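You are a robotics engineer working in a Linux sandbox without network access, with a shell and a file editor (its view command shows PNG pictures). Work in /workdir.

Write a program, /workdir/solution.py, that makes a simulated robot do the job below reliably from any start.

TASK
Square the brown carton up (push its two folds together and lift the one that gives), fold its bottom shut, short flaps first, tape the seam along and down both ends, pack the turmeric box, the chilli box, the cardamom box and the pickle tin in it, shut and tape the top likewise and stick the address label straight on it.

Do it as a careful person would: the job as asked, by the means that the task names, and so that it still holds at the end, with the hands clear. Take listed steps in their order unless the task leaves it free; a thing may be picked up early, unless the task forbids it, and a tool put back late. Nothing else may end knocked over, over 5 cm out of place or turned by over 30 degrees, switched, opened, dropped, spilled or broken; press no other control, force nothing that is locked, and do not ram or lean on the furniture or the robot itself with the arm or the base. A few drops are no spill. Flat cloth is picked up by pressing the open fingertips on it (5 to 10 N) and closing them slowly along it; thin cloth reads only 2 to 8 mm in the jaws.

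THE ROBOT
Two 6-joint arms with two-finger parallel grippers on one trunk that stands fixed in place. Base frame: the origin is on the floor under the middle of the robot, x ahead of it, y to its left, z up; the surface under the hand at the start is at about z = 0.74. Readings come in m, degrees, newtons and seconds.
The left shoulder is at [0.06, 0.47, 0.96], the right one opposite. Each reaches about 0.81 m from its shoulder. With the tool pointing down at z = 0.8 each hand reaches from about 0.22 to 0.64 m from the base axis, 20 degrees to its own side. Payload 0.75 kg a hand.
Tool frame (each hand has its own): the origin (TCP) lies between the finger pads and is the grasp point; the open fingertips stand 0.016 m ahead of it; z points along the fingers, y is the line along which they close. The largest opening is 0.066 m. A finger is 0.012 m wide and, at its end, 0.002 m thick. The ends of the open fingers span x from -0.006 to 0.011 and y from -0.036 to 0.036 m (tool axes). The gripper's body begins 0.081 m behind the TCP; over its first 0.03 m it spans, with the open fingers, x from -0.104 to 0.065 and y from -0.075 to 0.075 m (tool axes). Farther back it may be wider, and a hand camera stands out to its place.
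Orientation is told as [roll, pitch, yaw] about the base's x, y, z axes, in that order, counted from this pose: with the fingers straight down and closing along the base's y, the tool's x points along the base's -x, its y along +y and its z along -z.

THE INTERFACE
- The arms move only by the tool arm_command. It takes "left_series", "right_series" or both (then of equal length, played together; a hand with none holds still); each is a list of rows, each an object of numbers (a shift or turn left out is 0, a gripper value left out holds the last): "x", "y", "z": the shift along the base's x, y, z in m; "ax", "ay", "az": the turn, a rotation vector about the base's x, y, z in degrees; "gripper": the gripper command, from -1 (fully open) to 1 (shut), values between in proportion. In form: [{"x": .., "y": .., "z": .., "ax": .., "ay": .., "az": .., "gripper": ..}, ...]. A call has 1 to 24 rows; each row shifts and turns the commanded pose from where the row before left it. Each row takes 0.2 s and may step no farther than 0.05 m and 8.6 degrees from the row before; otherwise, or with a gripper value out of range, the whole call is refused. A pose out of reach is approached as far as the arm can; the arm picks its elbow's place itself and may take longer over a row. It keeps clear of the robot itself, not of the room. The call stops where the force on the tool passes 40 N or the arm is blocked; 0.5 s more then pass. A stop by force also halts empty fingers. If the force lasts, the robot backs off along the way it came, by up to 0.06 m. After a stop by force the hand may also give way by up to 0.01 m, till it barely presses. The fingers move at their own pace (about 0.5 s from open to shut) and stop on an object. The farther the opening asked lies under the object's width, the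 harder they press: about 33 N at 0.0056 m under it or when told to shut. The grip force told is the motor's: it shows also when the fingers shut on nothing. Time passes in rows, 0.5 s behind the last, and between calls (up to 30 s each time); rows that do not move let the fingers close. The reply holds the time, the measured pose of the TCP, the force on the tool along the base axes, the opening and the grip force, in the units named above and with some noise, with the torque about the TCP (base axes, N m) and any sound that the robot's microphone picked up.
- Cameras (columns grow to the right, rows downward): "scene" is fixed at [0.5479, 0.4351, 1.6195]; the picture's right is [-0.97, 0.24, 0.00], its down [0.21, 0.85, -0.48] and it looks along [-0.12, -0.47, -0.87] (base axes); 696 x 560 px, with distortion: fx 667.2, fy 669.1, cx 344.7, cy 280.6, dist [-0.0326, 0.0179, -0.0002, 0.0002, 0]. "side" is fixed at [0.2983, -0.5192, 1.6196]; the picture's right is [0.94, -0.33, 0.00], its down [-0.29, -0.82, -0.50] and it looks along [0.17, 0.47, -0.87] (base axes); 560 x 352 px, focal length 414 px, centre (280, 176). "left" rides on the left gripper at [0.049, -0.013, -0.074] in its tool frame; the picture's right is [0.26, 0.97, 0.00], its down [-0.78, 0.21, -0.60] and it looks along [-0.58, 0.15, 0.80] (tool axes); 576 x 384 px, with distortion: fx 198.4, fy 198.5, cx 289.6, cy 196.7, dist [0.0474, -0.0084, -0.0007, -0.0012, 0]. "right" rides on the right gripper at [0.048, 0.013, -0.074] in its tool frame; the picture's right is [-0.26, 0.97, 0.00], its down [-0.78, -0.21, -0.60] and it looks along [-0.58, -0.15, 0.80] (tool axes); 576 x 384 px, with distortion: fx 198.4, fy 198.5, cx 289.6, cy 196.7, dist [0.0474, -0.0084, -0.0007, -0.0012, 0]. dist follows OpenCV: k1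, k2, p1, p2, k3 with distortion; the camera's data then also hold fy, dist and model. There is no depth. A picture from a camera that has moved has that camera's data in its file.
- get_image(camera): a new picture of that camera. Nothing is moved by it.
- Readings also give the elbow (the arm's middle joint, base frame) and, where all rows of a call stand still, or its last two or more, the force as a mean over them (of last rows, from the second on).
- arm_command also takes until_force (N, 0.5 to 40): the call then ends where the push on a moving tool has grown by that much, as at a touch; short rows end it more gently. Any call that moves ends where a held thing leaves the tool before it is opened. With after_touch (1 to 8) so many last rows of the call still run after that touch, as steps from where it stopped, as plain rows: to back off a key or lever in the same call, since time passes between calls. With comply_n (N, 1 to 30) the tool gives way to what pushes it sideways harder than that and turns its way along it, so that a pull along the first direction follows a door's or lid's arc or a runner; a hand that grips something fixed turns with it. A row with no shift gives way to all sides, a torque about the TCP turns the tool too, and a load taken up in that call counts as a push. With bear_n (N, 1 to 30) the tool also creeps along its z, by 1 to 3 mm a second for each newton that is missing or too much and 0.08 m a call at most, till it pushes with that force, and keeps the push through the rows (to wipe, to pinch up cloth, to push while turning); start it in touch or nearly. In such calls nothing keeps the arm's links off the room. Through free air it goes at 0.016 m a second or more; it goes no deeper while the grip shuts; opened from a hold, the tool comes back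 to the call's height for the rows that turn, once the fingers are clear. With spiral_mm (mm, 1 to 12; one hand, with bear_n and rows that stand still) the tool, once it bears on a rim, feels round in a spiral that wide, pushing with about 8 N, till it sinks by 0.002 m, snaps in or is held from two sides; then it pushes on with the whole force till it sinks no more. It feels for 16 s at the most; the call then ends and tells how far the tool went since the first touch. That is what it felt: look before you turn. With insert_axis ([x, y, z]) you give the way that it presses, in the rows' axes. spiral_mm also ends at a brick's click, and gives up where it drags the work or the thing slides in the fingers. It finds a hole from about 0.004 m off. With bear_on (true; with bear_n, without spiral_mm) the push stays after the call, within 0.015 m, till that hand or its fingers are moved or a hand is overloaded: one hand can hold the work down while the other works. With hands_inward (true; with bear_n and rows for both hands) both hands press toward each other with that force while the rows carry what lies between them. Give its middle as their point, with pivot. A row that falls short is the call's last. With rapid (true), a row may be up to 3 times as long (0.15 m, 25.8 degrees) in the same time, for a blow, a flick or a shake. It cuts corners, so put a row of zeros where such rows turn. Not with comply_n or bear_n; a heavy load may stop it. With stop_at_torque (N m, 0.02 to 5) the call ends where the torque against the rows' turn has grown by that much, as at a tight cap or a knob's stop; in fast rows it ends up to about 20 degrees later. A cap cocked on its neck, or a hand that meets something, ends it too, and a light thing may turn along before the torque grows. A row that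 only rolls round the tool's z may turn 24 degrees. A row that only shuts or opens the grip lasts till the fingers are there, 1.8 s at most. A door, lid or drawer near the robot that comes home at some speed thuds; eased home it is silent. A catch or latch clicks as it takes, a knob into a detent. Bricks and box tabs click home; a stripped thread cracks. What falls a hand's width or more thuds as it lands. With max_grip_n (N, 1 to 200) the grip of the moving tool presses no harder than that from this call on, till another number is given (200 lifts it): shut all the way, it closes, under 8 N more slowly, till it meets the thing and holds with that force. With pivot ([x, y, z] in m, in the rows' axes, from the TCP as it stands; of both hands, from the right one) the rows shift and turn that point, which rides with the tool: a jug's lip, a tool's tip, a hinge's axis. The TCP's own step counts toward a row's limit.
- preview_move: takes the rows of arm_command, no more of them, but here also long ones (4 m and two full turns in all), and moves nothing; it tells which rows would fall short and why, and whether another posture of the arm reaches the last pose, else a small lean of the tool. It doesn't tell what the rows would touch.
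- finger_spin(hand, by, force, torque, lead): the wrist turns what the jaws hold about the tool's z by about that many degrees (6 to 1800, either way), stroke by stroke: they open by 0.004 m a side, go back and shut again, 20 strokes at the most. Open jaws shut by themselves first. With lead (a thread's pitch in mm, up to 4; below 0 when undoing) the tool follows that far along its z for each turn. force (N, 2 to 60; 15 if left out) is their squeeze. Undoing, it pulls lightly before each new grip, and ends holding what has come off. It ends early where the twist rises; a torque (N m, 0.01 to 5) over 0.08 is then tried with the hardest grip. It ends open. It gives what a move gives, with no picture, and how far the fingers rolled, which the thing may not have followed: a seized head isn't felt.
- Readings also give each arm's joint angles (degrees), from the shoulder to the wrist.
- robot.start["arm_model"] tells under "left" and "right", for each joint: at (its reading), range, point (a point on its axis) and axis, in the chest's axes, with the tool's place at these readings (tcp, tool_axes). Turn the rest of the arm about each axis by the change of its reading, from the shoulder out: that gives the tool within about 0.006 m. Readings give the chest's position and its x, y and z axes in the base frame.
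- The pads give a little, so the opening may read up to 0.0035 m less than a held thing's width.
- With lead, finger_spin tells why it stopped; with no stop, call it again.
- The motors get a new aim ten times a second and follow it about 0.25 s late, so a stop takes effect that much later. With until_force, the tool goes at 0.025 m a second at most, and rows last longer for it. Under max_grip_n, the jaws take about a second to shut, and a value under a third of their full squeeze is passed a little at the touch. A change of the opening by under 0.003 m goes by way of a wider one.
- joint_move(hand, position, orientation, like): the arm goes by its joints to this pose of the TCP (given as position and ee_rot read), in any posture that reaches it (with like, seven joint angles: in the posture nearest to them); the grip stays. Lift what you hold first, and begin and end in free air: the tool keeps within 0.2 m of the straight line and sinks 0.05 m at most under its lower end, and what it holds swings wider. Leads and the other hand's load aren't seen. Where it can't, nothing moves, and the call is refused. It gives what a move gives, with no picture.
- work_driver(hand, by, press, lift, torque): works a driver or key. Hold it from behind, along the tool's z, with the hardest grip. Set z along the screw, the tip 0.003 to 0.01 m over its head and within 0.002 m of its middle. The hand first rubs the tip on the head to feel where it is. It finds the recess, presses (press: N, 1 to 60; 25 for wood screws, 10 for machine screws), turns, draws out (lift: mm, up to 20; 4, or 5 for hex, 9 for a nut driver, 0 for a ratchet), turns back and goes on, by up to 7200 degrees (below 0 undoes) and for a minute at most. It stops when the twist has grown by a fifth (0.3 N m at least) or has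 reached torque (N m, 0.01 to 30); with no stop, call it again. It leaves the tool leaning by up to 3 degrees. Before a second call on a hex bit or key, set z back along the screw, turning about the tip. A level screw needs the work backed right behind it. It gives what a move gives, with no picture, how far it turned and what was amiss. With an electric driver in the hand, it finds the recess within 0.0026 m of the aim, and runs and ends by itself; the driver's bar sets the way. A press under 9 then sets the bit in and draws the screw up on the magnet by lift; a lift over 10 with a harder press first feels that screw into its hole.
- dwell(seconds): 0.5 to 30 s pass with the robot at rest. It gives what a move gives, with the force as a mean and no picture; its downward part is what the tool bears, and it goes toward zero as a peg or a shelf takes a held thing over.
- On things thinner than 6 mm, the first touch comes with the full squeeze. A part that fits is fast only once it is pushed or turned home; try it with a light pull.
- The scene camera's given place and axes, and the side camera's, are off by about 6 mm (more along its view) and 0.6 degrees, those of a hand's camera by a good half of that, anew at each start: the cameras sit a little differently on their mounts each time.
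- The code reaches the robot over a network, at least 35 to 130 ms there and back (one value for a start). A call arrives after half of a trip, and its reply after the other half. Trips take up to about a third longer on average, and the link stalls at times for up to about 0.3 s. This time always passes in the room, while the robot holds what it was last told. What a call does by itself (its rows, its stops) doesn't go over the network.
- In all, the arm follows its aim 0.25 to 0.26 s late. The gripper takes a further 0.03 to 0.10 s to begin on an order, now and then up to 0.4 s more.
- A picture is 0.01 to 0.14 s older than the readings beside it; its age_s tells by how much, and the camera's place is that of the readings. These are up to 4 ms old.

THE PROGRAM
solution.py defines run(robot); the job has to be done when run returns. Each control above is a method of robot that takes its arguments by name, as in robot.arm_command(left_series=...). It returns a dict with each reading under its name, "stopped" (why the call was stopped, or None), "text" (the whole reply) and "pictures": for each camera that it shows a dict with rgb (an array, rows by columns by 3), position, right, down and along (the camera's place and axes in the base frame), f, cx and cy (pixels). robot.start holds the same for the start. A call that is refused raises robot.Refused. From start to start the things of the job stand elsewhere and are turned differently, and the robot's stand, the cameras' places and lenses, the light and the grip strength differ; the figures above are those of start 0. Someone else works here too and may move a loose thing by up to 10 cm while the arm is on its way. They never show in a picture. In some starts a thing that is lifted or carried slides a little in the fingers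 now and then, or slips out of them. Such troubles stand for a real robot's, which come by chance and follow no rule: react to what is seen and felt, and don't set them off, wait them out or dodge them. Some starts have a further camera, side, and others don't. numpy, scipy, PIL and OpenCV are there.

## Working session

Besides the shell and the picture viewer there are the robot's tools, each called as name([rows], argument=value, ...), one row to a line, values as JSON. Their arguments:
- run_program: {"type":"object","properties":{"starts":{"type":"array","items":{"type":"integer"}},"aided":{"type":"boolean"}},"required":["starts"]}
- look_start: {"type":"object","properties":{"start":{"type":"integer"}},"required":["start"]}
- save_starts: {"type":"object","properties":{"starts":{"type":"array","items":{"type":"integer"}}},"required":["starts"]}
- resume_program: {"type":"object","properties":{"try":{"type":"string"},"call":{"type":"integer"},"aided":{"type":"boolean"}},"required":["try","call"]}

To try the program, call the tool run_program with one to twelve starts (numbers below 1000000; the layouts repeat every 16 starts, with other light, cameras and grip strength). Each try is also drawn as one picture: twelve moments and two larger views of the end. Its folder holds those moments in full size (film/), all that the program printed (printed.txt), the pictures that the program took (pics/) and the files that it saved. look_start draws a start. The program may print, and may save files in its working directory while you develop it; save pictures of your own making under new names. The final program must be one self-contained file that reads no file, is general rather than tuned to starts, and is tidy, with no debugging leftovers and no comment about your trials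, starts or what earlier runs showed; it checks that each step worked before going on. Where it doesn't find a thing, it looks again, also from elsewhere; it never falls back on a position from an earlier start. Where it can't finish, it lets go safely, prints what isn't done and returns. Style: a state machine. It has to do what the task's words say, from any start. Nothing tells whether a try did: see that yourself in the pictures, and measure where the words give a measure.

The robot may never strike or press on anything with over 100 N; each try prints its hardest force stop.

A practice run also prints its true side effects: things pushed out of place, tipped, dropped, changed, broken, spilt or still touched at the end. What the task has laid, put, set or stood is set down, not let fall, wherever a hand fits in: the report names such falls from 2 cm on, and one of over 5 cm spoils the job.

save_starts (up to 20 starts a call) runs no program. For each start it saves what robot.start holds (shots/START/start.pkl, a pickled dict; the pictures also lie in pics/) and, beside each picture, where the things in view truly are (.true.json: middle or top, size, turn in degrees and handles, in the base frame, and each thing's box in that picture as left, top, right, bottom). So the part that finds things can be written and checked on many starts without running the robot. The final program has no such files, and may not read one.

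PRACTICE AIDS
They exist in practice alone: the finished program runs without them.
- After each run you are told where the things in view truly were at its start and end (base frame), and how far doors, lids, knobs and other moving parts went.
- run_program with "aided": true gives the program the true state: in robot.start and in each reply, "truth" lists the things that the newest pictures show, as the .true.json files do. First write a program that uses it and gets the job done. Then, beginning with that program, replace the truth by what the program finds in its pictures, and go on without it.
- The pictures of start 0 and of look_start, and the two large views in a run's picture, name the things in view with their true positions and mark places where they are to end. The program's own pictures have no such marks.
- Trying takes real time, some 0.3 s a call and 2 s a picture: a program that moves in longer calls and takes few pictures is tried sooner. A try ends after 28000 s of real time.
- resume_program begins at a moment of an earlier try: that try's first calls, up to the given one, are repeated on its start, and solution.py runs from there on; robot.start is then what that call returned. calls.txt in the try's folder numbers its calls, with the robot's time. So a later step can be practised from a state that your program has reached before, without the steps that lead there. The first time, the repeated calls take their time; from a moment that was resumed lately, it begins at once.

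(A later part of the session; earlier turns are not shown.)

```bash
cd /workdir; cat src/60_job.py | sed -n 1,420p
```

```text
# ---------------------------------------------------------------- the goods

class GoodsWork(Bench):
    """Picking the goods up and putting them down."""
    HOLDS = [Hold(tilt, aside, roll) for tilt in (0, 20, 38, 48) for aside in (0, -12, 12, -22, 22)
             for roll in (0, 180) if tilt < 40 or not roll]

    @staticmethod
    def way_down(good, hold):
        """From where the hand's camera sees a good, over it, to the grip."""
        grip = good.grasp(hold)
        return [good.grasp(hold, 0.035, WIDE).shifted(-grip.axes[:, 2] * 0.035), good.grasp(hold, 0.035), grip]

    @staticmethod
    def wrist_down(q):
        return q[4] > 0

    def room_at(self, arm, good, hold):
        first, _, grip = self.way_down(good, hold)
        beyond = grip.shifted(unit(grip.place - arm.shoulder) * 0.005 - UP * 0.003)
        if not any(map(self.wrist_down, arm.postures(beyond))):
            return -1
        return arm.room_along([first, grip], self.obstacles(good.name, "table"), fitting=self.wrist_down)

    def lift_good(self, arm, turned, hold):
        """Pick up a good, turned as given, where it is seen to lie; False if it no longer lies about there."""
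        body, good = self.body, self.things[turned.name]
        good.become(turned)
        body.approach(arm, [self.way_down(good, hold)], good.name, self.wrist_down)
        if self.see(good.name, arm) > 0.012:
            return False
        _, above, grip = self.way_down(good, hold)
        body.move_one(arm, above, step=0.015)
        body.correct(arm)
        body.move_one(arm, grip, step=0.008)
        body.move_one(arm, Goal(opening=0))
        if abs(arm.width - good.size[1]) > 0.007:
            raise Trouble("the %s is not in the jaws" % good.name)
        hand, good.fallen = arm.hand, False
        arm.hold(self.things.pop(good.name), 1.2, np.c_[(good.balls()[:, :3] - hand.place) @ hand.axes, np.full(3, 0.022)])
        self.grip = hold
        body.move_one(arm, good.grasp(hold, 0.065), step=0.02)
        return True

    def put_down(self, arm, spot):
        body = self.body
        body.approach(arm, [[spot.grasp(self.grip, 0.05), spot.grasp(self.grip)]], spot.name, self.wrist_down)
        body.move_one(arm, spot.grasp(self.grip, -0.002), step=0.012)
        arm.hold(None)
        self.things[spot.name] = spot
        body.move_one(arm, Goal(opening=WIDE))
        body.move_one(arm, spot.grasp(self.grip, 0.065), step=0.02)

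    def free_spots(self, good):
        """Places on the table for a good, each with the room round it."""
        boxes, table = self.obstacles(good.name, "table"), self.table
        for x in np.arange(table.near + 0.05, 0.57, 0.02):
            for y in np.arange(table.left - 0.045, -0.06, -0.02):
                for yaw in [good.yaw] + [bearing(vec(x, y, 0) - arm.shoulder) for arm in self.arms]:
                    spot = replace(good, x=x, y=y, yaw=yaw)
                    room = clearance(spot.balls(), boxes)
                    if room > 0.016:
                        yield room, spot

    def grips(self, arm, good):
        """The ways to take a good, each with its room; best first."""
        found = [(min(self.room_at(arm, turned, hold), 0.015) - (hold.tilt + 3 * abs(hold.aside)) / 1e4, turned, hold)
                 for turned in good.turns() for hold in self.HOLDS if not (good.round and hold.aside)]
        return sorted((grip for grip in found if grip[0] > -0.014), key=lambda grip: -grip[0])[:10]

    def relocate(self, good, spots):
        """Take a good to the first of the spots that a hand can take it to; False if there is none."""
        for arm, other in (self.arms, self.arms[::-1]):
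            for _, turned, hold in self.grips(arm, good):
                ends = (end for spot in spots for end in sorted(spot.turns(), key=lambda s: abs(wrap(s.yaw - turned.yaw)))[:2])
                end = next((end for end in ends if self.room_at(arm, end, hold) > 0.008), None)
                if end:
                    self.body.rest(other)
                    if self.lift_good(arm, turned, hold):
                        self.put_down(arm, end)
                    return True
        return False

    @staticmethod
    def in_the_way(good, keep_out, margin):
        balls, boxes = keep_out
        return min(clearance(balls, good.boxes()), clearance(good.balls(), boxes)) < margin

    def park(self, goods, keep_out):
        """Put one of the goods where it is not in the way, or else nearer to the left hand."""
        for good in sorted(goods, key=lambda g: -g.y):
            spots = [spot for _, spot in sorted(self.free_spots(good),
                                                key=lambda pair: norm(pair[1].foot - good.foot) / 8 - min(pair[0], 0.035))]
            for margin in (0.028, 0.018):
                if self.relocate(good, [spot for spot in spots if not self.in_the_way(spot, keep_out, margin)][:120]):
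                    return True
            reach = min(norm(good.foot - self.left.shoulder) - 0.05, 0.66)
            if self.relocate(good, [spot for spot in spots if norm(spot.foot - self.left.shoulder) < reach][:120]):
                return True
        return False

    def draw_near(self):
        """Drag a good nearer that lies too far off for the left hand to grip; tells whether there was one."""
        for good in [good for good in self.goods if good.x > 0.55 and not self.grips(self.left, good)]:
            for (arm, other), way in product((self.arms, self.arms[::-1]), (180, 150, 210, 120)):
                shift = heading(way) * 0.05
                if (clearance(good.balls() + (*shift, 0), self.obstacles(good.name, "table")) > 0.01
                        and self.body.choose(arm, self.ways_to_drag(good.name, arm, shift), good.name)):
                    self.body.rest(other)
                    self.drag(good.name, arm, shift)
                    return True
        return False

    def packing_grip(self, good, hold):
        """The good, turned as the right hand best takes it for packing; None where it cannot."""
        room, turned = max(((min(self.room_at(self.right, turned, hold), 0.02) - abs(wrap(turned.yaw - 65)) / 1e5, turned)
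                            for turned in good.turns()), key=lambda grip: grip[0])
        return turned if room > 0.006 else None

    def hand_over(self, goods, hold):
        """Put one of the goods where the right hand can take it."""
        handy = vec(self.carton.x - 0.03, 0.03, self.table.height)
        for good in goods:
            spots = sorted(self.free_spots(good), key=lambda pair: norm(pair[1].foot - handy) - min(pair[0], 0.05))
            if self.relocate(good, [spot for _, spot in spots[:150] if self.room_at(self.right, spot, hold) > 0.014]):
                return True
        return False

    def put_inside(self, along, side):
        """Set the good in the right hand on the carton's floor, beside its near or far wall."""
        body, arm, c, good = self.body, self.right, self.carton, self.right.held

        def inside(short, out, lift):
            axes = turn(-c.along * 24 * side) @ leaning(c.along, self.grip.tilt)
            return Goal(c.at(along - short, out * side, good.grip_height + 0.008 - c.DEPTH + lift) + axes @ FINGERTIP, axes)
        self.reach_one("carton", arm, lambda: [[inside(0.015, 0.029, up) for up in (0.2, 0)]], fitting=self.wrist_down)
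        body.move(right=inside(0.015, 0.029, 0.13), step=0.025)
        body.correct(arm)
        body.move(right=[inside(0.015, 0.029, 0.055), inside(0.015, 0.038, 0.04), inside(0.015, 0.038, 0.01),
                         inside(0, 0.038, 0.006), inside(0, 0.038, 0)], step=0.01, may_stop=True)
        if arm.width < 0.02:
            raise Trouble("the %s has slipped out" % good.name)
        if arm.now.place[2] > inside(0, 0, c.DEPTH - good.size[2] - 0.016).place[2]:
            raise Trouble("the %s does not go down" % good.name)
        arm.hold(None)
        body.move(right=Goal(opening=min(good.size[1] + 0.012, WIDE)))
        body.move(right=[inside(0.008, 0.034, 0.04), inside(0.012, 0.034, 0.2)], step=0.02)


# ---------------------------------------------------------------- the carton

class CartonWork(Bench):
    """Moving, squaring, folding and turning the carton."""

    @property
    def work_place(self):
        """Where the carton is shut and taped: well on the table and in reach of both hands."""
        if isinstance(self.carton, Carton) and self.carton.upright:
            return Carton(0.436, -0.145, 27, self.table.height)
        return Carton(np.clip(self.table.near + 0.115, 0.41, 0.427), -0.19, 27, self.table.height)

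    @property
    def packing_place(self):
        return Carton(0.44, -0.22, 0, self.table.height, upright=True)

    @property
    def holding(self):
        """The left hand pressing the long flaps down, a finger on each."""
        c = self.carton
        return Goal(c.at(0.074, 0, 0.007), leaning(-c.along, 42), WIDE, -UP * 16 - c.along * 2)

    @staticmethod
    def at_fold(flat, arm, along, up, tilt):
        return Goal(flat.at(along, -0.01, up), leaning(arm.sign * flat.along, tilt), 0.05)

    def squaring_way(self, flat, arm, beyond=0.0):
        """Where a hand goes while it opens the flat carton."""
        left = ((0.256, 0.04, 18), (0.256, 0.002, 18), (0.234 - beyond, 0.002, 18), (0.24, 0.01, 36),
                (0.242, 0.014, 45), (0.244, 0.017, 54))
        right = (-0.186, 0.04, 22), (-0.186, 0.004, 22), (-0.128, 0.055, 17), (-0.09, 0.15, 10), (0.07, 0.17, 22)
        return [self.at_fold(flat, arm, *step) for step in (left if arm is self.left else right)]

    def goods_keep_out(self, site):
        """Balls round the left hand, and boxes round the carton, while it is opened at a site and stood up."""
        hand = [self.left.balls(q, 0.05) for goal in self.squaring_way(site, self.left)[1::3]
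                for q in self.left.postures(goal)[:1]]
        swept = [site.with_values(values).patch()[1] for values in np.linspace(self.carton.values, site.values, 4)[1:]]
        standing = self.work_place.patch()[1]._replace(half=vec(0.11, 0.19, 0.3))
        return np.vstack(hand), ([] if site is self.carton else swept) + [standing]

    def suits(self, site, margin):
        """Whether the carton can be opened at a site once the goods are out of the way."""
        fixed = self.obstacles("carton", "table", *GOODS)
        rim = np.array([(*site.at(along, ahead, 0.02), 0) for along in np.linspace(-0.17, 0.24, 15) for ahead in (0, 0.1365)])
        return (min(site.at(along, 0, 0)[0] for along in (-0.17, 0.24)) > self.table.near + 0.04 + margin
                and abs(site.yaw) < 22 and clearance(rim, fixed) > 0.008 + margin
                and all(arm.room_along(self.squaring_way(site, arm, 1.5 * margin), fixed, 12 + 300 * margin) > margin / 2
                        and any(arm.room_along(path[:2], fixed, 12) > 0.002 + margin / 2
                                for path, _ in self.tube_grips(Tube(*site.values, site.table, 70), arm))
                        for arm in self.arms))

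    def squaring_site(self):
        """The site for opening the carton that takes the least dragging and clearing, and the goods in its way."""
        flat, best = self.carton, None
        moves = [vec(x / 50, y / 50, 0) for x in range(-8, 4) for y in range(-7, 9)]
        for effort, move in sorted(((norm(m) + 0.03 * m.any(), m) for m in moves), key=lambda pair: pair[0]):
            site, margin = (flat.with_values(flat.values + move), 0.01) if effort else (flat, 0)
            if (best is None or effort < best[0]) and self.suits(site, margin):
                keep_out = self.goods_keep_out(site)
                goods = [good for good in self.goods if self.in_the_way(good, keep_out, 0.005 + margin)]
                effort += sum(1 if good.name in self.stuck else 0.05 for good in goods)
                if best is None or effort < best[0]:
                    best = effort, site, goods
        if not best:
            raise Trouble("there is no room to open the carton")
        return best[1:]

    def open_flat(self):
        """Push the folds together till the carton buckles, and lift the right one."""
        body, flat = self.body, self.carton
        left, right = (partial(self.at_fold, flat, arm) for arm in self.arms)

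        def span():
            return norm(self.left.now.place - self.right.now.place)
        self.reach_both(lambda arm: [self.squaring_way(flat, arm)])
        body.move([left(0.256, 0.002, 18), left(0.244, 0.002, 18)], right(-0.186, 0.004, 22), step=0.008)
        body.move(right=right(-0.148, 0.006, 22), step=0.004)
        shut = span()
        body.move(left(0.236, 0.017, 52), right(-0.128, 0.055, 17), step=0.003)
        for more in (0.006, 0.014, 0.022):
            body.move(left(0.238 - more / 2, 0.018, 54 + more * 200), right(-0.128 + more, 0.075, 25), step=0.004)
            if shut - span() > 0.007:
                break
        else:
            body.move([left(0.244, 0.004, 18), left(0.256, 0.004, 18)],
                      [right(-0.16, 0.006, 22), right(-0.186, 0.006, 22)], step=0.006)
            raise Trouble("the carton did not open")

    def at_folds(self, corner, lift, gap=0.0):
        """Both hands at the folds of the carton opened so far; past square its left fold rises."""
        flat, tipped = self.carton, max(corner - 90, 0)
        along = flat.LONG * (1 - cos(tipped)) - flat.SHORT * cos(corner - tipped) - 0.005 - gap
        return (self.at_fold(flat, self.left, flat.LONG + 0.003 + gap, lift + flat.LONG * sin(tipped), 53),
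                self.at_fold(flat, self.right, along, lift / 2 - 0.004 + flat.SHORT * sin(corner - tipped), 10 + tipped / 4))

    def bend_square(self, start):
        """Bend the carton as far past square as it goes, so that it stays open, and let it spring back."""
        flat = self.carton
        self.move_both([self.at_folds(corner, 0.018) for corner in np.linspace(start, 139, 9)], step=0.01)
        self.move_both([self.at_folds(corner, 0.006) for corner in (120, 105, 90, 80)], step=0.012)
        self.things["carton"] = Tube(flat.x, flat.y, flat.yaw, flat.table, 72)
        self.body.move([self.left.by(flat.along * 0.02 + UP * up) for up in (0, 0.05)],
                       [self.right.by(-flat.along * 0.02 + UP * up) for up in (0.008, 0.05)], step=0.012)
        self.see("carton")

    @staticmethod
    def at_end(arm, middle, along, tilt, roll, gap=0.0, slant=0, opening=0.06):
        """A hand that presses both fingertips on its end of the carton, or stands off from it by a gap."""
        inwards = arm.sign * along
        axes = about_z(-arm.sign * slant) @ leaning(inwards, tilt) @ about_z(arm.sign * roll)
        return Goal(middle - inwards * (Carton.LENGTH / 2 + 0.002 + gap), axes, opening, NONE if gap else inwards * 4.5)

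    def carry_carton(self, plan, new, firmness):
        """Follow a plan that closes in on the carton, carries it till it stands as `new` does, and lets it go."""
        pairs = [[goal.pushing(goal.push * firmness) for goal in pair] for pair in self.reach_both(plan)]
        self.move_both(pairs[1:3], step=0.006)
        self.move_both(pairs[3:-2], step=0.012)
        self.things["carton"] = new
        self.move_both(pairs[-2:], step=0.006)
        self.body.move(*(arm.first_possible([[arm.back(0.03)], [arm.goal]]) for arm in self.arms))
        self.see("carton")

    def tube_grips(self, tube, arm):
        """Ways to press the opened carton square between level hands, one finger over the other, and to lift it."""
        middle = tube.at(tube.LONG / 2, 0, 0.123 + arm.sign * 0.005)
        overhang = max(arm.sign * tube.SHORT * cos(tube.corner), 0)
        for slant, roll in product((0, 18, 32), (-90, 90)):
            yield [self.at_end(arm, middle + UP * up, tube.along, 90, roll, gap, slant)
                   for up, gap in ((0, 0.025 + overhang), (0, 1e-4), (0, 0), (0.04, 0))], roll

    def stand_up(self, new, way=1):
        """Roll the lying carton onto its far end, or with `way` -1 onto its near end."""
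        c = self.carton
        height, tilt, firmness = (0.066, 46, 1.5) if new.upright else (Tube.HALF_HEIGHT, 75, 1)

        def plan(arm):
            goal = partial(self.at_end, arm)
            tube = Tube(*c.at(-Tube.LONG / 2, way * 0.024, 0)[:2], c.yaw, c.table) if new.upright else c
            last = new.foot + new.across * way * (0.034 + arm.sign * 0.005) + UP * height
            high = new.foot + vec(0.01, 0, 0.21)
            for gripping, roll in self.tube_grips(tube, arm):
                rolling = carried(goal(high + UP * arm.sign * 0.005, LEFT, 90, roll), high, (NONE, LEFT * 90 * way))
                yield gripping + rolling + [goal(last + UP * up, new.along, tilt, roll + 90 * way, gap)
                                            for up, gap in ((0.03, 0), (0, 0), (0, 0.02))]
        self.carry_carton(plan, new, firmness)

    def shift_carton(self, place):
        """Take the carton by its ends, square it, and put it at a place. A hand that cannot face its end slants, shut."""
        c = self.carton
        place = replace(place, yaw=np.clip(place.yaw, c.yaw - 35, c.yaw + 35))

        def plan(arm):
            first = c.at(0, 0, -0.03)
            last, facing = first + place.foot - c.foot, heading(c.yaw + c.corner)
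            first = first + (facing - c.along) * arm.sign * c.LENGTH / 2
            for slant, tilt in product((0, 25, 50), (65, 50, 80, 40)):
                goal = partial(self.at_end, arm, slant=slant, opening=0.002 if slant else 0.06)
                yield ([goal(first + UP * up, facing, tilt, 0, gap) for up, gap in ((0, 0.03), (0, 1e-4), (0, 0), (0.01, 0))]
                       + [goal(last + UP * up, place.along, tilt, 0, gap) for up, gap in ((0.01, 0), (0, 0), (0, 0.025))])
        if self.body.choose(self.left, plan(self.left), "carton"):
            self.carry_carton(plan, replace(c, x=place.x, y=place.y, yaw=place.yaw, corner=90), 1.4 if c.upright else 0.6)
        else:
            self.push_to_the_left()

    def push_to_the_left(self):
        c = self.carton
        way = self.reach_one("carton", self.right, lambda: [
            [self.at_end(self.right, c.at(0, 0, -0.04), c.along, tilt, 0, gap) for gap in (0.03, -0.06, -0.03)]
            for tilt in (50, 40, 65)])
        self.body.move(right=way[1:], step=0.008)
        c.x, c.y, _ = c.at(0.06, 0, 0)
        self.see("carton")

    def bring_back(self, place):
        """Bring the carton back to a place if it has strayed from it; tells whether it had."""
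        strayed = norm(self.carton.foot - place.foot) > 0.04 or abs(self.carton.yaw - place.yaw) > 12
        if strayed:
            self.shift_carton(place)
        return strayed

    def fold_short_flaps(self):
        """Fold both in; the left hand stays on its flap, and the right one creases its own so that it stays down."""
        body, c = self.body, self.carton

        def arc(arm, angle):
            return Goal(c.at(-arm.sign * (0.123 - 0.06 * sin(angle)), 0, 0.006 * sin(angle) + 0.06 * cos(angle)),
                        leaning(arm.sign * c.along, 63 - 13 * arm.sign), 0.06)
        self.move_both(self.reach_both(lambda arm: [[arc(arm, a) for a in (-20, 0, 20, 45, 65, 82)]])[1:], step=0.01)
        c.flaps[:2] = 94, max(c.flaps[1], 52)
        on = Goal(c.at(0.08, 0.04, 0.01))
        body.move(left=[Goal(c.at(0.1, 0, 0.05)), Goal(c.at(0.1, 0.04, 0.05), None, 0.035), Goal(c.at(0.082, 0.04, 0.025)),
                        on, on.pushing(-UP * 7)], step=0.012)
        body.move(right=[arc(self.right, 112), Goal(c.at(-0.07, 0, 0.04)), Goal(c.at(-0.11, 0, 0.09))], step=0.015)
        creasing = self.reach_one("carton", self.right, lambda: [[
            Goal(c.at(-0.12, 0.015, 0.06), leaning(c.across, 15), WIDE),
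            Goal(c.at(-0.118, 0.015, 0)), Goal(c.at(-0.12, 0.015, -0.03))]])
        body.move(right=creasing[1:], step=0.01)
        body.move(right=Goal(opening=0))
        creased = self.right.width < 0.012
        c.flaps[1] = 91
        body.move(right=Goal(opening=WIDE))
        body.move(right=[Goal(c.at(-0.118, 0.015, 0.03)), Goal(c.at(-0.15, 0, 0.09))])
        if not creased:
            raise Trouble("the right short flap is not creased")

    def crease_long_flap(self, arm):
        """The right hand takes the near flap by its right end, the left the far flap by its left end, and folds it."""
        body, c, flap = self.body, self.carton, 2 if arm is self.right else 3

        def grip(side, angle, out=0.06, opening=None):
            spoke = UP * cos(angle) + arm.sign * c.across * sin(angle)
            return Goal(c.at(-arm.sign * 0.088, -arm.sign * c.WIDTH / 2, c.STEP) + spoke * out,
                        tool_axes(arm.sign * c.along, side * spoke), opening)
        folding = self.reach_one("carton", arm, lambda: [
            [grip(side, c.flaps[flap], 0.12, 0.04)] + [grip(side, a) for a in np.linspace(c.flaps[flap], 72, 13)]
            for side in (-1, 1)])[1:]
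        body.move_one(arm, folding[0], step=0.015)
        body.move_one(arm, Goal(opening=0))
        if not 0.001 < arm.width < 0.006:
            raise Trouble("the long flap is not in the jaws")
        body.move_one(arm, folding[1:])
        c.flaps[flap] = 70
        return [goal for goal in folding[::-1] if abs(goal.axes[2, 0]) < cos(35)]

    def fold_long_flaps(self):
        """Fold both in, till they lie under the left hand's fingers."""
        body, c = self.body, self.carton
        self.crease_long_flap(self.right)
        if self.left.push.any():
            body.move(left=[self.left.by(UP * 0.025), Goal(c.at(0.16, 0.04, 0.06))], step=0.02)
        body.move(left=self.crease_long_flap(self.left))
        body.move(left=Goal(opening=0.025))
        body.move(left=self.left.back(0.06))
        c.flaps[[0, 3]] = 88, 36
        arcs = [[Goal(c.at(along, 0.055 - 0.056 * sin(a), 0.006 + 0.056 * cos(a)), self.holding.axes, WIDE,
                      -(c.across * cos(a) + UP * sin(a)) * push) for a, push in ((25, 0), (40, 2), (55, 4), (72, 5))]
                for along in (0.074, 0.082, 0.09)]
        body.move(left=body.approach(self.left, [[arc[0].shifted(UP * 0.05)] + arc for arc in arcs])[1:], step=0.008)
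        body.move(right=Goal(opening=0.012))
        body.move(right=self.right.by(-c.along * 0.045), step=0.012)

    def press_long_flaps(self):
        """Come down with the left hand on long flaps that have been folded before."""
        self.body.rest(self.right)
        way = self.reach_one("carton", self.left, lambda: [[self.holding.shifted(UP * up).pushing(NONE) for up in (0.078, 0)]])
        self.body.move(left=way[1], step=0.008)

    def hold_long_flaps(self):
        self.body.move(left=self.holding, step=0.008)
        self.carton.flaps[:] = 89, 91, 85, 85
        self.see("carton")
        if self.carton.flaps[2:].min() < 70:
            raise Trouble("the long flaps are not down")

    def turn_over(self):
        """Take the carton by its ends, roll it over in the air and stand it on its bottom for packing."""
        c, new = self.carton, self.packing_place

        def plan(arm):
            goal, roll = partial(self.at_end, arm), 90 + arm.sign * 90
            first, last = c.at(0, 0, -0.068), new.at(0, 0, 0.068 - c.DEPTH)
            high, tilt = (c.foot + new.foot) / 2 + UP * 0.21, 66 - arm.sign * 11
            yield ([goal(first, c.along, tilt, roll, gap) for gap in (0.03, 1e-4, 0)]
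                   + [goal(first + UP * 0.03, c.along, tilt + 5, roll)]
                   + [goal(high, new.along, 90, roll - rolled) for rolled in (0, 90, 180)]
                   + [goal(last + UP * up, new.along, 45 + up * 100, roll - 180, gap)
                      for up, gap in ((0.05, 0), (0, 0), (0, 0.02))])
        self.carry_carton(plan, new, 1.5)
```

```bash
cd /workdir; cat src/50_bench.py; grep -n "==\|XX\|!!" runs/072_start51/log.txt | head -60
```

```text
# ---------------------------------------------------------------- the bench

class Bench:
    """The robot, what it knows of the things before it, and how it keeps that up to date."""
    # Pairs of postures, left and right, that look at the table with the joints turned far apart.
    TOUR = np.array([((70, -13, 142, -86, 29, -69), (34, -1, 122, 37, 33, 46)),
                     ((75, 13, 116, -65, 50, -76), (-41, -31, 162, 71, 49, 138)),
                     ((76, 22, 102, -65, 45, -83), (-64, 10, 143, 57, 89, 89)),
                     ((7, 19, 106, 63, 62, -137), (-49, 17, 126, 60, 91, 84)),
                     ((39, 47, 46, 2, 91, -32), (66, -1, 126, -51, 56, -7)),
                     ((61, 11, 99, -2, 32, 13), (65, -4, 123, -48, 44, -105)),
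                     ((-4, 21, 115, 77, 71, 100), (30, 31, 65, -8, 91, -79)),
                     ((-6, 22, 96, 66, 86, 80), (-20, 24, 93, 45, 92, -85))], float)
    # Such pairs that pass over the standing carton.
    HIGH_TOUR = np.array([((40, 0, 80, 0, 112, 0), (-10, 0, 78, 0, 112, 0)),
                          ((20, 22, 55, 0, 108, -70), (32, 0, 78, 0, 114, 0)),
                          ((62, 24, 50, 0, 112, 60), (12, 22, 52, 0, 110, -75))], float)

    def __init__(self, robot):
        self.body = Body(robot, self.obstacles)
        self.left, self.right = self.arms = self.body.arms
        self.eyes = Eyes(self.body)
        self.table = Table(TABLE, 0.2, 0.6)
        self.things = {}
        self.missed = None  # the thing that a close look did not show

    @property
    def carton(self):
        return self.things["carton"]

    @property
    def goods(self):
        """Those that lie on the table."""
        return [thing for name, thing in self.things.items() if name in GOODS]

    def obstacles(self, *but):
        """Boxes round the robot's platform, the table and the things on it."""
        boxes = [PLATFORM]
        if "table" not in but:
            boxes.append(Box(vec(0.8, 0, self.table.height - 0.1), np.eye(3), vec(0.6, 1.2, 0.1)))
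        return boxes + [box for name, thing in self.things.items() if name not in but for box in thing.boxes()]

    def tour(self, stops):
        """Views from all round; the hands have to be high."""
        rest = Body.REST, Body.REST
        self.body.swing_both(*rest)
        views = self.eyes.look(*self.arms)
        for number, postures in enumerate(stops):
            self.body.swing_both(*postures)
            views += self.eyes.look(*self.arms, fixed=number % 3 == 2)
        self.body.swing_both(*rest)
        return views + self.eyes.look()

    def survey(self):
        """Find all things and, by the flat carton and them, the true places of the hands and cameras."""
        eyes, views = self.eyes, self.tour(self.TOUR)
        eyes.balance(views, eyes.grid(((0.34, 0.6), (-0.7, 0.35)), TABLE))
        flat = eyes.guesses(Flat(0, 0, 0, TABLE), views, Flat.AREA)[0]
        things, _ = eyes.calibrate([flat], views, (0.06, 0.04, 0.02, 0.01, 0.005))
        nowhere = 0, 0, 0, things[0].table
        wanted = {"feeder": Feeder(*nowhere), "gun": Gun(*nowhere), **{name: Good(*nowhere, name) for name in GOODS}}
        missing = []
        for name, thing in wanted.items():
            thing, found = eyes.search(thing, views, thing.AREA, [box for other in things for box in other.boxes()])
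            things.append(thing)
            missing += [] if found.sure else [name]
        things, _ = eyes.calibrate(things, views, (0.006, 0.004, 0.003))
        for arm in self.arms:
            self.body.start_afresh(arm)
        missing += [] if eyes.refine(things[0], views, (0.003,))[1].support > 0.8 else ["carton"]
        if missing:
            raise Trouble("the %s was not found" % missing[-1])
        self.things = dict(zip(["carton", *wanted], things))
        self.table = eyes.find_table(things, views)

    def search(self, thing, views):
        """Search the views for a thing. A good may lie behind the carton, but in it only if it has fallen."""
        screens, others = [], []
        if isinstance(thing, Good):
            screens = self.carton.boxes()
            others = self.obstacles(thing.name, "table", "carton") + ([] if thing.fallen else [self.carton.patch()[1]])
        for view in views:
            view.screens = screens
        return self.eyes.search(thing, views, thing.surroundings(), others)

    def update(self, name, views):
        """Find a thing anew in the views; gives how far it has moved, or None if they do not show it."""
        thing = self.things[name]
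        seen, found = self.search(thing, views)
        return thing.become(seen) if found.sure else None

    def recognise(self, name, views):
        """Find a thing anew in the views, in whatever form it now has; tells whether they show it."""
        seen, found = max((self.search(form, views) for form in self.things[name].forms()),
                          key=lambda pair: pair[1].merit * pair[1].support)
        if found.sure:
            self.things[name] = seen
        return found.sure

    def see(self, name, *arms):
        """Look for a thing from these hands and the fixed cameras; gives how far it has moved.

        One that does not show from here even after a look round has found it is taken to lie as found.
        """
        moved = self.update(name, self.eyes.look(*(arms or self.arms)))
        if name == self.missed:
            self.missed = None
        elif moved is None:
            self.missed = name
            raise Trouble("the %s is not in sight" % name)
        return moved or 0.0

    def look_round(self):
        """Find all things anew; gives the names of those that do not show."""
        views = self.tour(self.HIGH_TOUR)
        lost = [name for name in self.things if not self.recognise(name, views)]
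        if self.missed in lost:
            self.missed = None
        return lost

    def reach(self, name, plans, **options):
        """Take hands to the start of the best path that their plans offer for a thing, following it if it has moved."""
        for _ in range(3):
            paths = {arm: self.body.approach(arm, plan(), name, **options) for arm, plan in plans.items()}
            moved = self.see(name, *(() if name == "carton" else plans))
            if moved < 0.0015:
                return paths
            if moved < 0.015:
                return {arm: self.body.approach(arm, plan(), name, **options) for arm, plan in plans.items()}
        raise Trouble("the %s does not stay in place" % name)

    def reach_one(self, name, arm, plan, **options):
        return self.reach(name, {arm: plan}, **options)[arm]

    def reach_both(self, plan):
        """As `reach`, for both hands at the carton; gives pairs of goals."""
        return list(zip(*self.reach("carton", {arm: partial(plan, arm) for arm in self.arms}).values()))

    def move_both(self, pairs, **options):
        self.body.move(*map(list, zip(*pairs)), **options)

    def ways_to_drag(self, name, arm, shift):
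        """Ways to press the fingertips on the flat carton or a good, and to slide it over the table."""
        thing = self.things[name]
        place, tilts, opening, press = ((thing.at(0.03, 0, 0.014), (0, 15, 28), WIDE, 12) if name == "carton" else
                                        (thing.foot + vec(-0.01, 0, thing.size[2] + 0.004), range(30, 62, 3), 0.015, 9))
        for tilt in tilts:
            on = Goal(place, leaning(heading(bearing(place - arm.shoulder)), tilt), opening)
            sliding = on.pushing((unit(shift) / 3 - UP) * press)
            yield [on.shifted(UP * 0.05), on, on.pushing(-UP * press), sliding, sliding.shifted(shift),
                   on.shifted(shift), on.shifted(shift + UP * 0.06)]

    def drag(self, name, arm, shift):
        thing = self.things[name]
        self.body.move_one(arm, self.reach_one(name, arm, partial(self.ways_to_drag, name, arm, shift))[1:], step=0.008)
        thing.x, thing.y, _ = thing.foot + shift
        self.see(name)


1:== find_things call 0 t 0.0 cpu 0
16:== make_room call 42 t 65.4 cpu 12
21:== make_room call 54 t 92.8 cpu 13
33:== make_room call 68 t 112.7 cpu 14
45:== make_room call 85 t 131.2 cpu 15
51:== make_room call 99 t 150.2 cpu 16
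53:== square_up call 99 t 150.2 cpu 16
62:  !! arm_command 114 172.6 stopped in row 2 (left hand): the force on the tool passed its limit at 48 N (the readings are from after the stop); the commanded pose is now the mea | 
64:  XX Trouble('a move was stopped') ['square_up:2136', 'open_flat:1549', 'move:426']
65:== recover call 114 t 172.6 cpu 16
70:== judge_opening call 140 t 202.9 cpu 29
71:== make_room call 140 t 202.9 cpu 29
73:== square_up call 140 t 202.9 cpu 29
82:  !! arm_command 156 250.6 stopped in row 20 (left hand): the force on the tool passed its limit at 40 N (the readings are from after the stop); the commanded pose is now the me | 
84:  XX Trouble('a move was stopped') ['square_up:2140', 'bend_square:1568', 'move_both:1299', 'move:426']
85:== recover call 156 t 250.6 cpu 30
90:== judge_opening call 182 t 280.2 cpu 44
91:== stand call 182 t 280.2 cpu 44
102:  XX Trouble('the carton is not in sight') ['stand:2151', 'stand_up:1613', 'carry_carton:1589', 'see:1269']
103:== recover call 205 t 329.1 cpu 47
108:== judge_opening call 233 t 360.0 cpu 70
109:== square_up call 233 t 360.0 cpu 70
114:  XX Trouble('a move leads out of reach') ['square_up:2140', 'bend_square:1567', 'move_both:1299', 'move:423']
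115:== recover call 244 t 393.9 cpu 71
119:  !! arm_command 249 400.3 None | gripper_width: 0.0662 right_finger_force: 0.1 right_joint angles: [14.4, 21.0, 0.0, 82.9, 7.1, 78.5, -106.7] right_elbow: [0.2196, -0.4281, 1.2205] left joints allow a turn about the tool's z of: [0.0, -130.0] chest position: [-0.0002, -0.0, 0.9601] chest axes: [[1.0, 0.0, 0.0], [0.0, 1.0, 0.0], [0.0, 0.0, 1.0]] stops so far: 2, the hardest at 48 N
121:== judge_opening call 272 t 424.5 cpu 84
122:== square_up call 272 t 424.5 cpu 84
127:  XX Trouble('a move leads out of reach') ['square_up:2140', 'bend_square:1567', 'move_both:1299', 'move:423']
128:== recover call 284 t 448.3 cpu 85
129:== END call 284 t 448.3
```

```bash
cd /workdir; sed -n 1,16p runs/072_start51/log.txt | cut -c1-260; sed -n 51,129p runs/072_start51/log.txt | cut -c1-330
```

```text
== find_things call 0 t 0.0 cpu 0
  found  Feeder (545 221) yaw -1.8 sup 0.78 n 601 doubt (3 2) cpu 1.1
  found  Gun (420 -517) yaw 20.7 sup 0.72 n 931 doubt (3 3) cpu 1.9
  found turmeric box Good (323 112) yaw -31.7 sup 0.80 n 651 doubt (2 2) cpu 1.1
  found chilli box Good (384 312) yaw 88.9 sup 0.81 n 426 doubt (3 4) cpu 1.1
  found cardamom box Good (418 181) yaw 88.3 sup 0.81 n 459 doubt (2 3) cpu 1.1
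  found pickle tin Good (622 345) yaw 0.0 sup 0.65 n 172 doubt (5 5) cpu 1.0
  table (741 248 478) [array([ 1.4,  0.2, -0.5, -2.3, -2. , -0.3]), array([-1.2, -0.2, -0.2,  2.7,  0.3, -1.2])] 
    carton Flat (513 -129) yaw -0.1 
    feeder Feeder (546 222) yaw -1.8 
    gun Gun (420 -518) yaw 20.7 
    turmeric box Good (323 112) yaw -31.6 
    chilli box Good (385 313) yaw 89.0 
    cardamom box Good (419 181) yaw 88.0 
    pickle tin Good (624 346) yaw 0.0
== make_room call 42 t 65.4 cpu 12
== make_room call 99 t 150.2 cpu 16
  squaring_site 99 ('Flat (432 -170) yaw -1.5', []) cpu 0.0
== square_up call 99 t 150.2 cpu 16
   a 102 open_flat:1543 l (428 86 781) e(0 0 0) [39 40 84 22 49 -63] 5.8s
   a 104 open_flat:1543 r (418 -356 780) e(1 -1 -1) [7 23 119 32 41 -109] 3.8s
  see 108 carton moved 0.8 Flat (432 -169) yaw -1.5 sup 0.76 n 436 doubt (3 4) cpu 0.1  | true (431 -48 742) y-91.0 t0
   m 109 open_flat:1544 | l (430 80 743) e(2 5 1) F[-7 11 6] w49.8 q5=46 T-0.06 | r (416 -356 744) e(-1 -1 0) F[-1 -2 2] w49.8 q5=36 T0.04
   m 110 open_flat:1545 | r (424 -336 744) e(5 -19 -3) F[-6 -12 3] w50.3 q5=34 T-0.23
   m 111 open_flat:1547 | l (439 81 756) e(11 13 -2) F[-1 8 9] w50.2 q5=43 T0.75 | r (429 -332 792) e(10 -35 -4) F[-2 -19 -5] w50.2 q5=41 T-0.48
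   m 112 open_flat:1549 | l (438 77 761) e(10 11 2) F[-2 8 13] w50.6 q5=46 T1.04 | r (431 -332 812) e(12 -42 -3) F[5 -21 -2] w50.3 q5=43 T-0.66
   m 113 open_flat:1549 | l (439 77 762) e(12 14 4) F[-20 23 22] w50.6 q5=47 T1.05 | r (433 -335 807) e(13 -52 -9) F[-11 -31 5] w50.3 q5=43 T-0.71
  !! arm_command 114 172.6 stopped in row 2 (left hand): the force on the tool passed its limit at 48 N (the readings are from after the stop); the commanded pose is now the mea | 
   m 114 open_flat:1549 | l (438 76 763) e(0 0 0) F[-3 1 3] w49.8 q5=47 T0.54 | r (433 -337 807) e(0 0 0) F[1 0 -1] w50.0 q5=43 T-0.02
  XX Trouble('a move was stopped') ['square_up:2136', 'open_flat:1549', 'move:426']
== recover call 114 t 172.6 cpu 16
   m 116 let_go:2275 | r (433 -338 806) e(0 -1 0) F[0 -1 -1] w65.9 q5=43 T-0.12
   m 117 retreat:434 | r (430 -361 876) e(0 2 4) F[0 0 -4] w65.9 q5=54 T-0.06
   m 118 let_go:2275 | l (439 75 763) e(1 0 0) F[2 -1 -1] w65.8 q5=47 T-0.03
   m 119 retreat:434 | l (439 134 809) e(1 0 7) F[6 -3 -5] w65.8 q5=51 T0.00
== judge_opening call 140 t 202.9 cpu 29
== make_room call 140 t 202.9 cpu 29
  squaring_site 140 ('Flat (443 -166) yaw -0.5', []) cpu 0.0
== square_up call 140 t 202.9 cpu 29
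   a 142 open_flat:1543 l (436 89 780) e(0 0 0) [38 40 83 22 49 -63] 16.9s
   a 145 open_flat:1543 r (432 -350 782) e(1 2 1) [7 24 115 31 42 -107] 5.1s
  see 149 carton moved 0.6 Flat (443 -166) yaw -0.5 sup 0.72 n 407 doubt (3 4) cpu 0.9  | true (440 -45 742) y-90.0 t0
   m 150 open_flat:1544 | l (441 86 743) e(6 8 1) F[-7 8 3] w50.2 q5=45 T0.10 | r (428 -352 744) e(-3 0 -1) F[-7 -2 9] w49.6 q5=38 T0.03
   m 151 open_flat:1545 | r (433 -330 744) e(2 -16 -3) F[-11 -10 10] w49.3 q5=37 T-0.18
   m 152 open_flat:1547 | l (445 80 762) e(10 10 4) F[-7 10 16] w50.1 q5=44 T1.31 | r (442 -327 794) e(10 -33 -2) F[-1 -15 -3] w50.2 q5=42 T-0.37
   m 153 open_flat:1549 | l (446 77 767) e(11 8 8) F[-2 8 16] w50.5 q5=46 T1.46 | r (441 -319 816) e(10 -32 0) F[5 -14 3] w50.5 q5=45 T-0.39
   m 155 bend_square:1567 | l (442 79 940) e(7 2 0) F[1 1 -5] w50.0 q5=51 T0.08 | r (441 -97 906) e(7 -9 -10) F[-6 -8 1] w50.0 q5=61 T-0.18
  !! arm_command 156 250.6 stopped in row 20 (left hand): the force on the tool passed its limit at 40 N (the readings are from after the stop); the commanded pose is now the me | 
   m 156 bend_square:1568 | l (441 78 763) e(0 0 0) F[-5 3 4] w50.0 q5=46 T0.17 | r (436 -177 906) e(0 0 0) F[-8 -6 0] w50.0 q5=66 T-0.12
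  XX Trouble('a move was stopped') ['square_up:2140', 'bend_square:1568', 'move_both:1299', 'move:426']
== recover call 156 t 250.6 cpu 30
   m 158 let_go:2275 | r (436 -178 905) e(0 -1 -1) F[-6 -5 0] w65.9 q5=66 T-0.07
   m 159 retreat:434 | r (436 -181 968) e(0 7 -6) F[1 0 -4] w65.9 q5=78 T-0.08
   m 160 let_go:2275 | l (443 77 765) e(2 -1 2) F[2 -1 -1] w66.0 q5=46 T-0.01
   m 161 retreat:434 | l (440 132 810) e(0 -3 6) F[6 -3 -5] w66.0 q5=50 T0.04
== judge_opening call 182 t 280.2 cpu 44
== stand call 182 t 280.2 cpu 44
   a 186 carry_carton:1583 l (451 104 860) e(1 0 1) [20 48 101 -70 -78 -60] 20.7s
   a 188 carry_carton:1583 r (447 -277 869) e(2 0 1) [-2 44 110 85 91 -62] 6.0s
  see 192 carton moved 1.5 Tube (446 -164) yaw -0.7 corner 60.4 sup 0.72 n 316 doubt (5 8) cpu 0.8  | true (445 -44 742) y-90.0 t0 lw=60
   a 194 carry_carton:1583 l (448 104 859) e(-2 -1 0) [20 48 102 -70 -78 -60] 2.8s
   a 196 carry_carton:1583 r (445 -277 869) e(0 0 0) [-2 44 110 85 91 -62] 1.6s
   m 197 carry_carton:1584 | l (452 83 854) e(3 3 -5) F[-3 10 2] w60.2 q5=-75 T0.05 | r (446 -170 862) e(0 -2 -7) F[-4 -9 4] w60.1 q5=83 T0.01
   m 199 carry_carton:1585 | l (382 -66 905) e(2 0 -3) F[6 -6 -5] w60.2 q5=-27 T0.02 | r (492 -267 901) e(-9 16 -6) F[-10 -2 3] w60.1 q5=105 T-0.04
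   m 200 carry_carton:1587 | l (372 -45 871) e(1 3 -6) F[4 -6 -5] w60.2 q5=-34 T-0.04 | r (508 -293 875) e(-2 8 -2) F[-11 3 7] w60.1 q5=106 T-0.15
   m 201 carry_carton:1588 | l (360 -21 881) e(3 2 -4) F[3 -6 -5] w60.2 q5=-37 T-0.01 | r (522 -329 878) e(-1 -2 -8) F[-12 0 3] w60.1 q5=110 T-0.13
  see 205 carton NOT SURE Carton (439 -126) yaw 27.2 corner 91.0 flaps [0 0 0 -1] sup 0.17 n 90 doubt (7 8) cpu 0.9  | true (358 -81 742) y-61.0 t0 lw=45
  XX Trouble('the carton is not in sight') ['stand:2151', 'stand_up:1613', 'carry_carton:1589', 'see:1269']
== recover call 205 t 329.1 cpu 47
   m 207 let_go:2275 | r (522 -329 877) e(-1 -3 -8) F[-9 0 4] w65.8 q5=110 T-0.04
   m 208 retreat:434 | r (535 -353 884) e(-1 -1 -9) F[-14 2 4] w65.8 q5=114 T-0.05
   m 209 let_go:2275 | l (359 -20 882) e(2 3 -3) F[2 -5 -5] w66.3 q5=-36 T0.03
   m 210 retreat:434 | l (329 39 903) e(3 2 0) F[2 -5 -4] w66.3 q5=-41 T-0.02
== judge_opening call 233 t 360.0 cpu 70
== square_up call 233 t 360.0 cpu 70
   a 238 square_up:2138 l (291 59 755) e(10 11 -4) [60 33 130 4 -33 0] 29.3s
   a 240 square_up:2138 r (482 -329 867) e(1 0 1) [15 25 90 8 67 -107] 4.6s
  see 244 carton moved 0.5 Tube (418 -188) yaw 28.0 corner 45.0 sup 0.56 n 295 doubt (4 6) cpu 0.9  | true (358 -81 742) y-61.0 t0 lw=45
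   m 244 bend_square:1567 | l (291 59 755) e(11 11 -3) F[6 -1 5] w50.1 q5=-32 T-0.12 | r (482 -329 867) e(1 0 1) F[9 1 -1] w50.0 q5=67 T-0.05
  XX Trouble('a move leads out of reach') ['square_up:2140', 'bend_square:1567', 'move_both:1299', 'move:423']
== recover call 244 t 393.9 cpu 71
   m 246 let_go:2275 | r (481 -329 867) e(-1 0 1) F[10 2 -2] w66.2 q5=66 T-0.06
   m 247 retreat:434 | r (486 -335 935) e(-1 5 -1) F[2 0 -5] w66.2 q5=78 T-0.05
   m 248 let_go:2275 | l (290 60 754) e(10 11 -4) F[5 -2 6] w66.1 q5=-32 T-0.28
  !! arm_command 249 400.3 None | gripper_width: 0.0662 right_finger_force: 0.1 right_joint angles: [14.4, 21.0, 0.0, 82.9, 7.1, 78.5, -106.7] right_elbow: [0.2196, -0.4281, 1.2205] left joints allow a turn about the tool's z of: [0.0, -130.0] chest position: [-0.0002, -0.0, 0.9601] chest axes: [[1.0, 0.0, 0.0], [0.0, 1.0, 0.0],
   m 249 retreat:434 | l (290 60 754) e(0 0 0) F[5 -2 6] w66.1 q5=-32 T-0.26
== judge_opening call 272 t 424.5 cpu 84
== square_up call 272 t 424.5 cpu 84
   a 277 square_up:2138 l (290 58 752) e(10 9 -7) [60 34 129 4 -32 0] 18.4s
   a 280 square_up:2138 r (480 -328 868) e(-1 1 1) [16 25 91 8 67 -107] 5.4s
  see 284 carton moved 0.3 Tube (418 -188) yaw 28.0 corner 45.0 sup 0.53 n 281 doubt (4 6) cpu 0.8  | true (358 -81 742) y-61.0 t0 lw=45
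   m 284 bend_square:1567 | l (290 58 752) e(10 10 -7) F[6 -2 5] w50.1 q5=-32 T-0.12 | r (480 -328 868) e(-1 1 1) F[9 3 -1] w49.9 q5=67 T-0.09
  XX Trouble('a move leads out of reach') ['square_up:2140', 'bend_square:1567', 'move_both:1299', 'move:423']
== recover call 284 t 448.3 cpu 85
== END call 284 t 448.3
```

```bash
cd /workdir; cat dev/J.py; ls runs/072_start51 | head -40; cat runs/072_start51/printed.txt | head -30
```

```text
exec(open('/workdir/dev/V.py').read())
def job_of(s):
    class R: start=start_of(s); Refused=Exception
    global JOB
    JOB=j=Job(Rec(R)); j.things,j.table,off=_U(open('/workdir/dev/layouts.pkl','rb')).load()[s%16]
    for a,o in zip(j.arms,off): a.offset=o; a.aim=Body.REST
    return j
def ck(run,c=None):
    global JOB
    fs=sorted(glob.glob(f'/workdir/runs/{run}/ck_*.pkl'),key=lambda f:int(f.split('ck_')[1][:-4])); f=fs[-1] if c is None else f'/workdir/runs/{run}/ck_{c}.pkl'
    JOB=j=_U(open(f,'rb')).load()[1]; return j
def views_of(run,j,a,b):
    o=[]
    for s in shots(run):
        if a<=s['call']<=b:
            for arm in j.arms: arm.reading=np.delete(np.asarray(s['read'][arm.name+'_joint angles'],float),2); arm.width=s['read'][arm.name+'_gripper_width']
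            v=View(j.eyes.cameras[s['camera']],s['pic']); v.call=s['call']; v.truth={t['name']:t for t in s['truth'] or []}; o.append(v)
    return o
def logline(run,pat): return [l for l in open(f'/workdir/runs/{run}/log.txt') if pat in l]
def ck_after(run,c):
    cs=sorted(int(f.split('ck_')[1][:-4]) for f in glob.glob(f'/workdir/runs/{run}/ck_*.pkl')); return ck(run,next((k for k in cs if k>=c),cs[-1]))
def faces(run,c,px=1000):
    """rectified right end | top | left end from the views up to call c"""
    j=ck_after(run,c); V=views_of(run,j,c-len(j.eyes.cameras)+1,c); C=j.carton; e=(C.LENGTH+C.BOARD)/2; T=np.arange(-.07,.07,1/px); o=[]
    for P,n in (([(-e,u) for u in np.arange(-.09,.004,1/px)],-C.along),([(a,.006) for a in np.arange(-e,e,1/px)],UP),([(e,u) for u in np.arange(.004,-.09,-1/px)],C.along)):
        G=np.array([C.at(a,0,u) for a,u in P])[None]+T[:,None,None]*C.across
        v=max(V,key=lambda v:unit(v.place-G.mean((0,1)))@n*v.holds(v.project(G)).mean()); im=v.colours(v.project(G)); o+=[im*150/np.median(im[...,0]),np.full((len(T),3,3),255.)]
    return np.hstack(o)
calls.txt
ck_0.pkl
ck_114.pkl
ck_140.pkl
ck_156.pkl
ck_182.pkl
ck_205.pkl
ck_233.pkl
ck_244.pkl
ck_272.pkl
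ck_284.pkl
ck_42.pkl
ck_54.pkl
ck_68.pkl
ck_85.pkl
ck_99.pkl
film
film.png
log.txt
pics
printed.txt
shots.pkl
solution.py
forced away pickle tin left 0.085 0
Trouble in square_up: a move was stopped.
Trouble in square_up: a move was stopped.
Trouble in stand: the carton is not in sight.
Trouble in square_up: a move leads out of reach.
Trouble in square_up: a move leads out of reach.
halted
```

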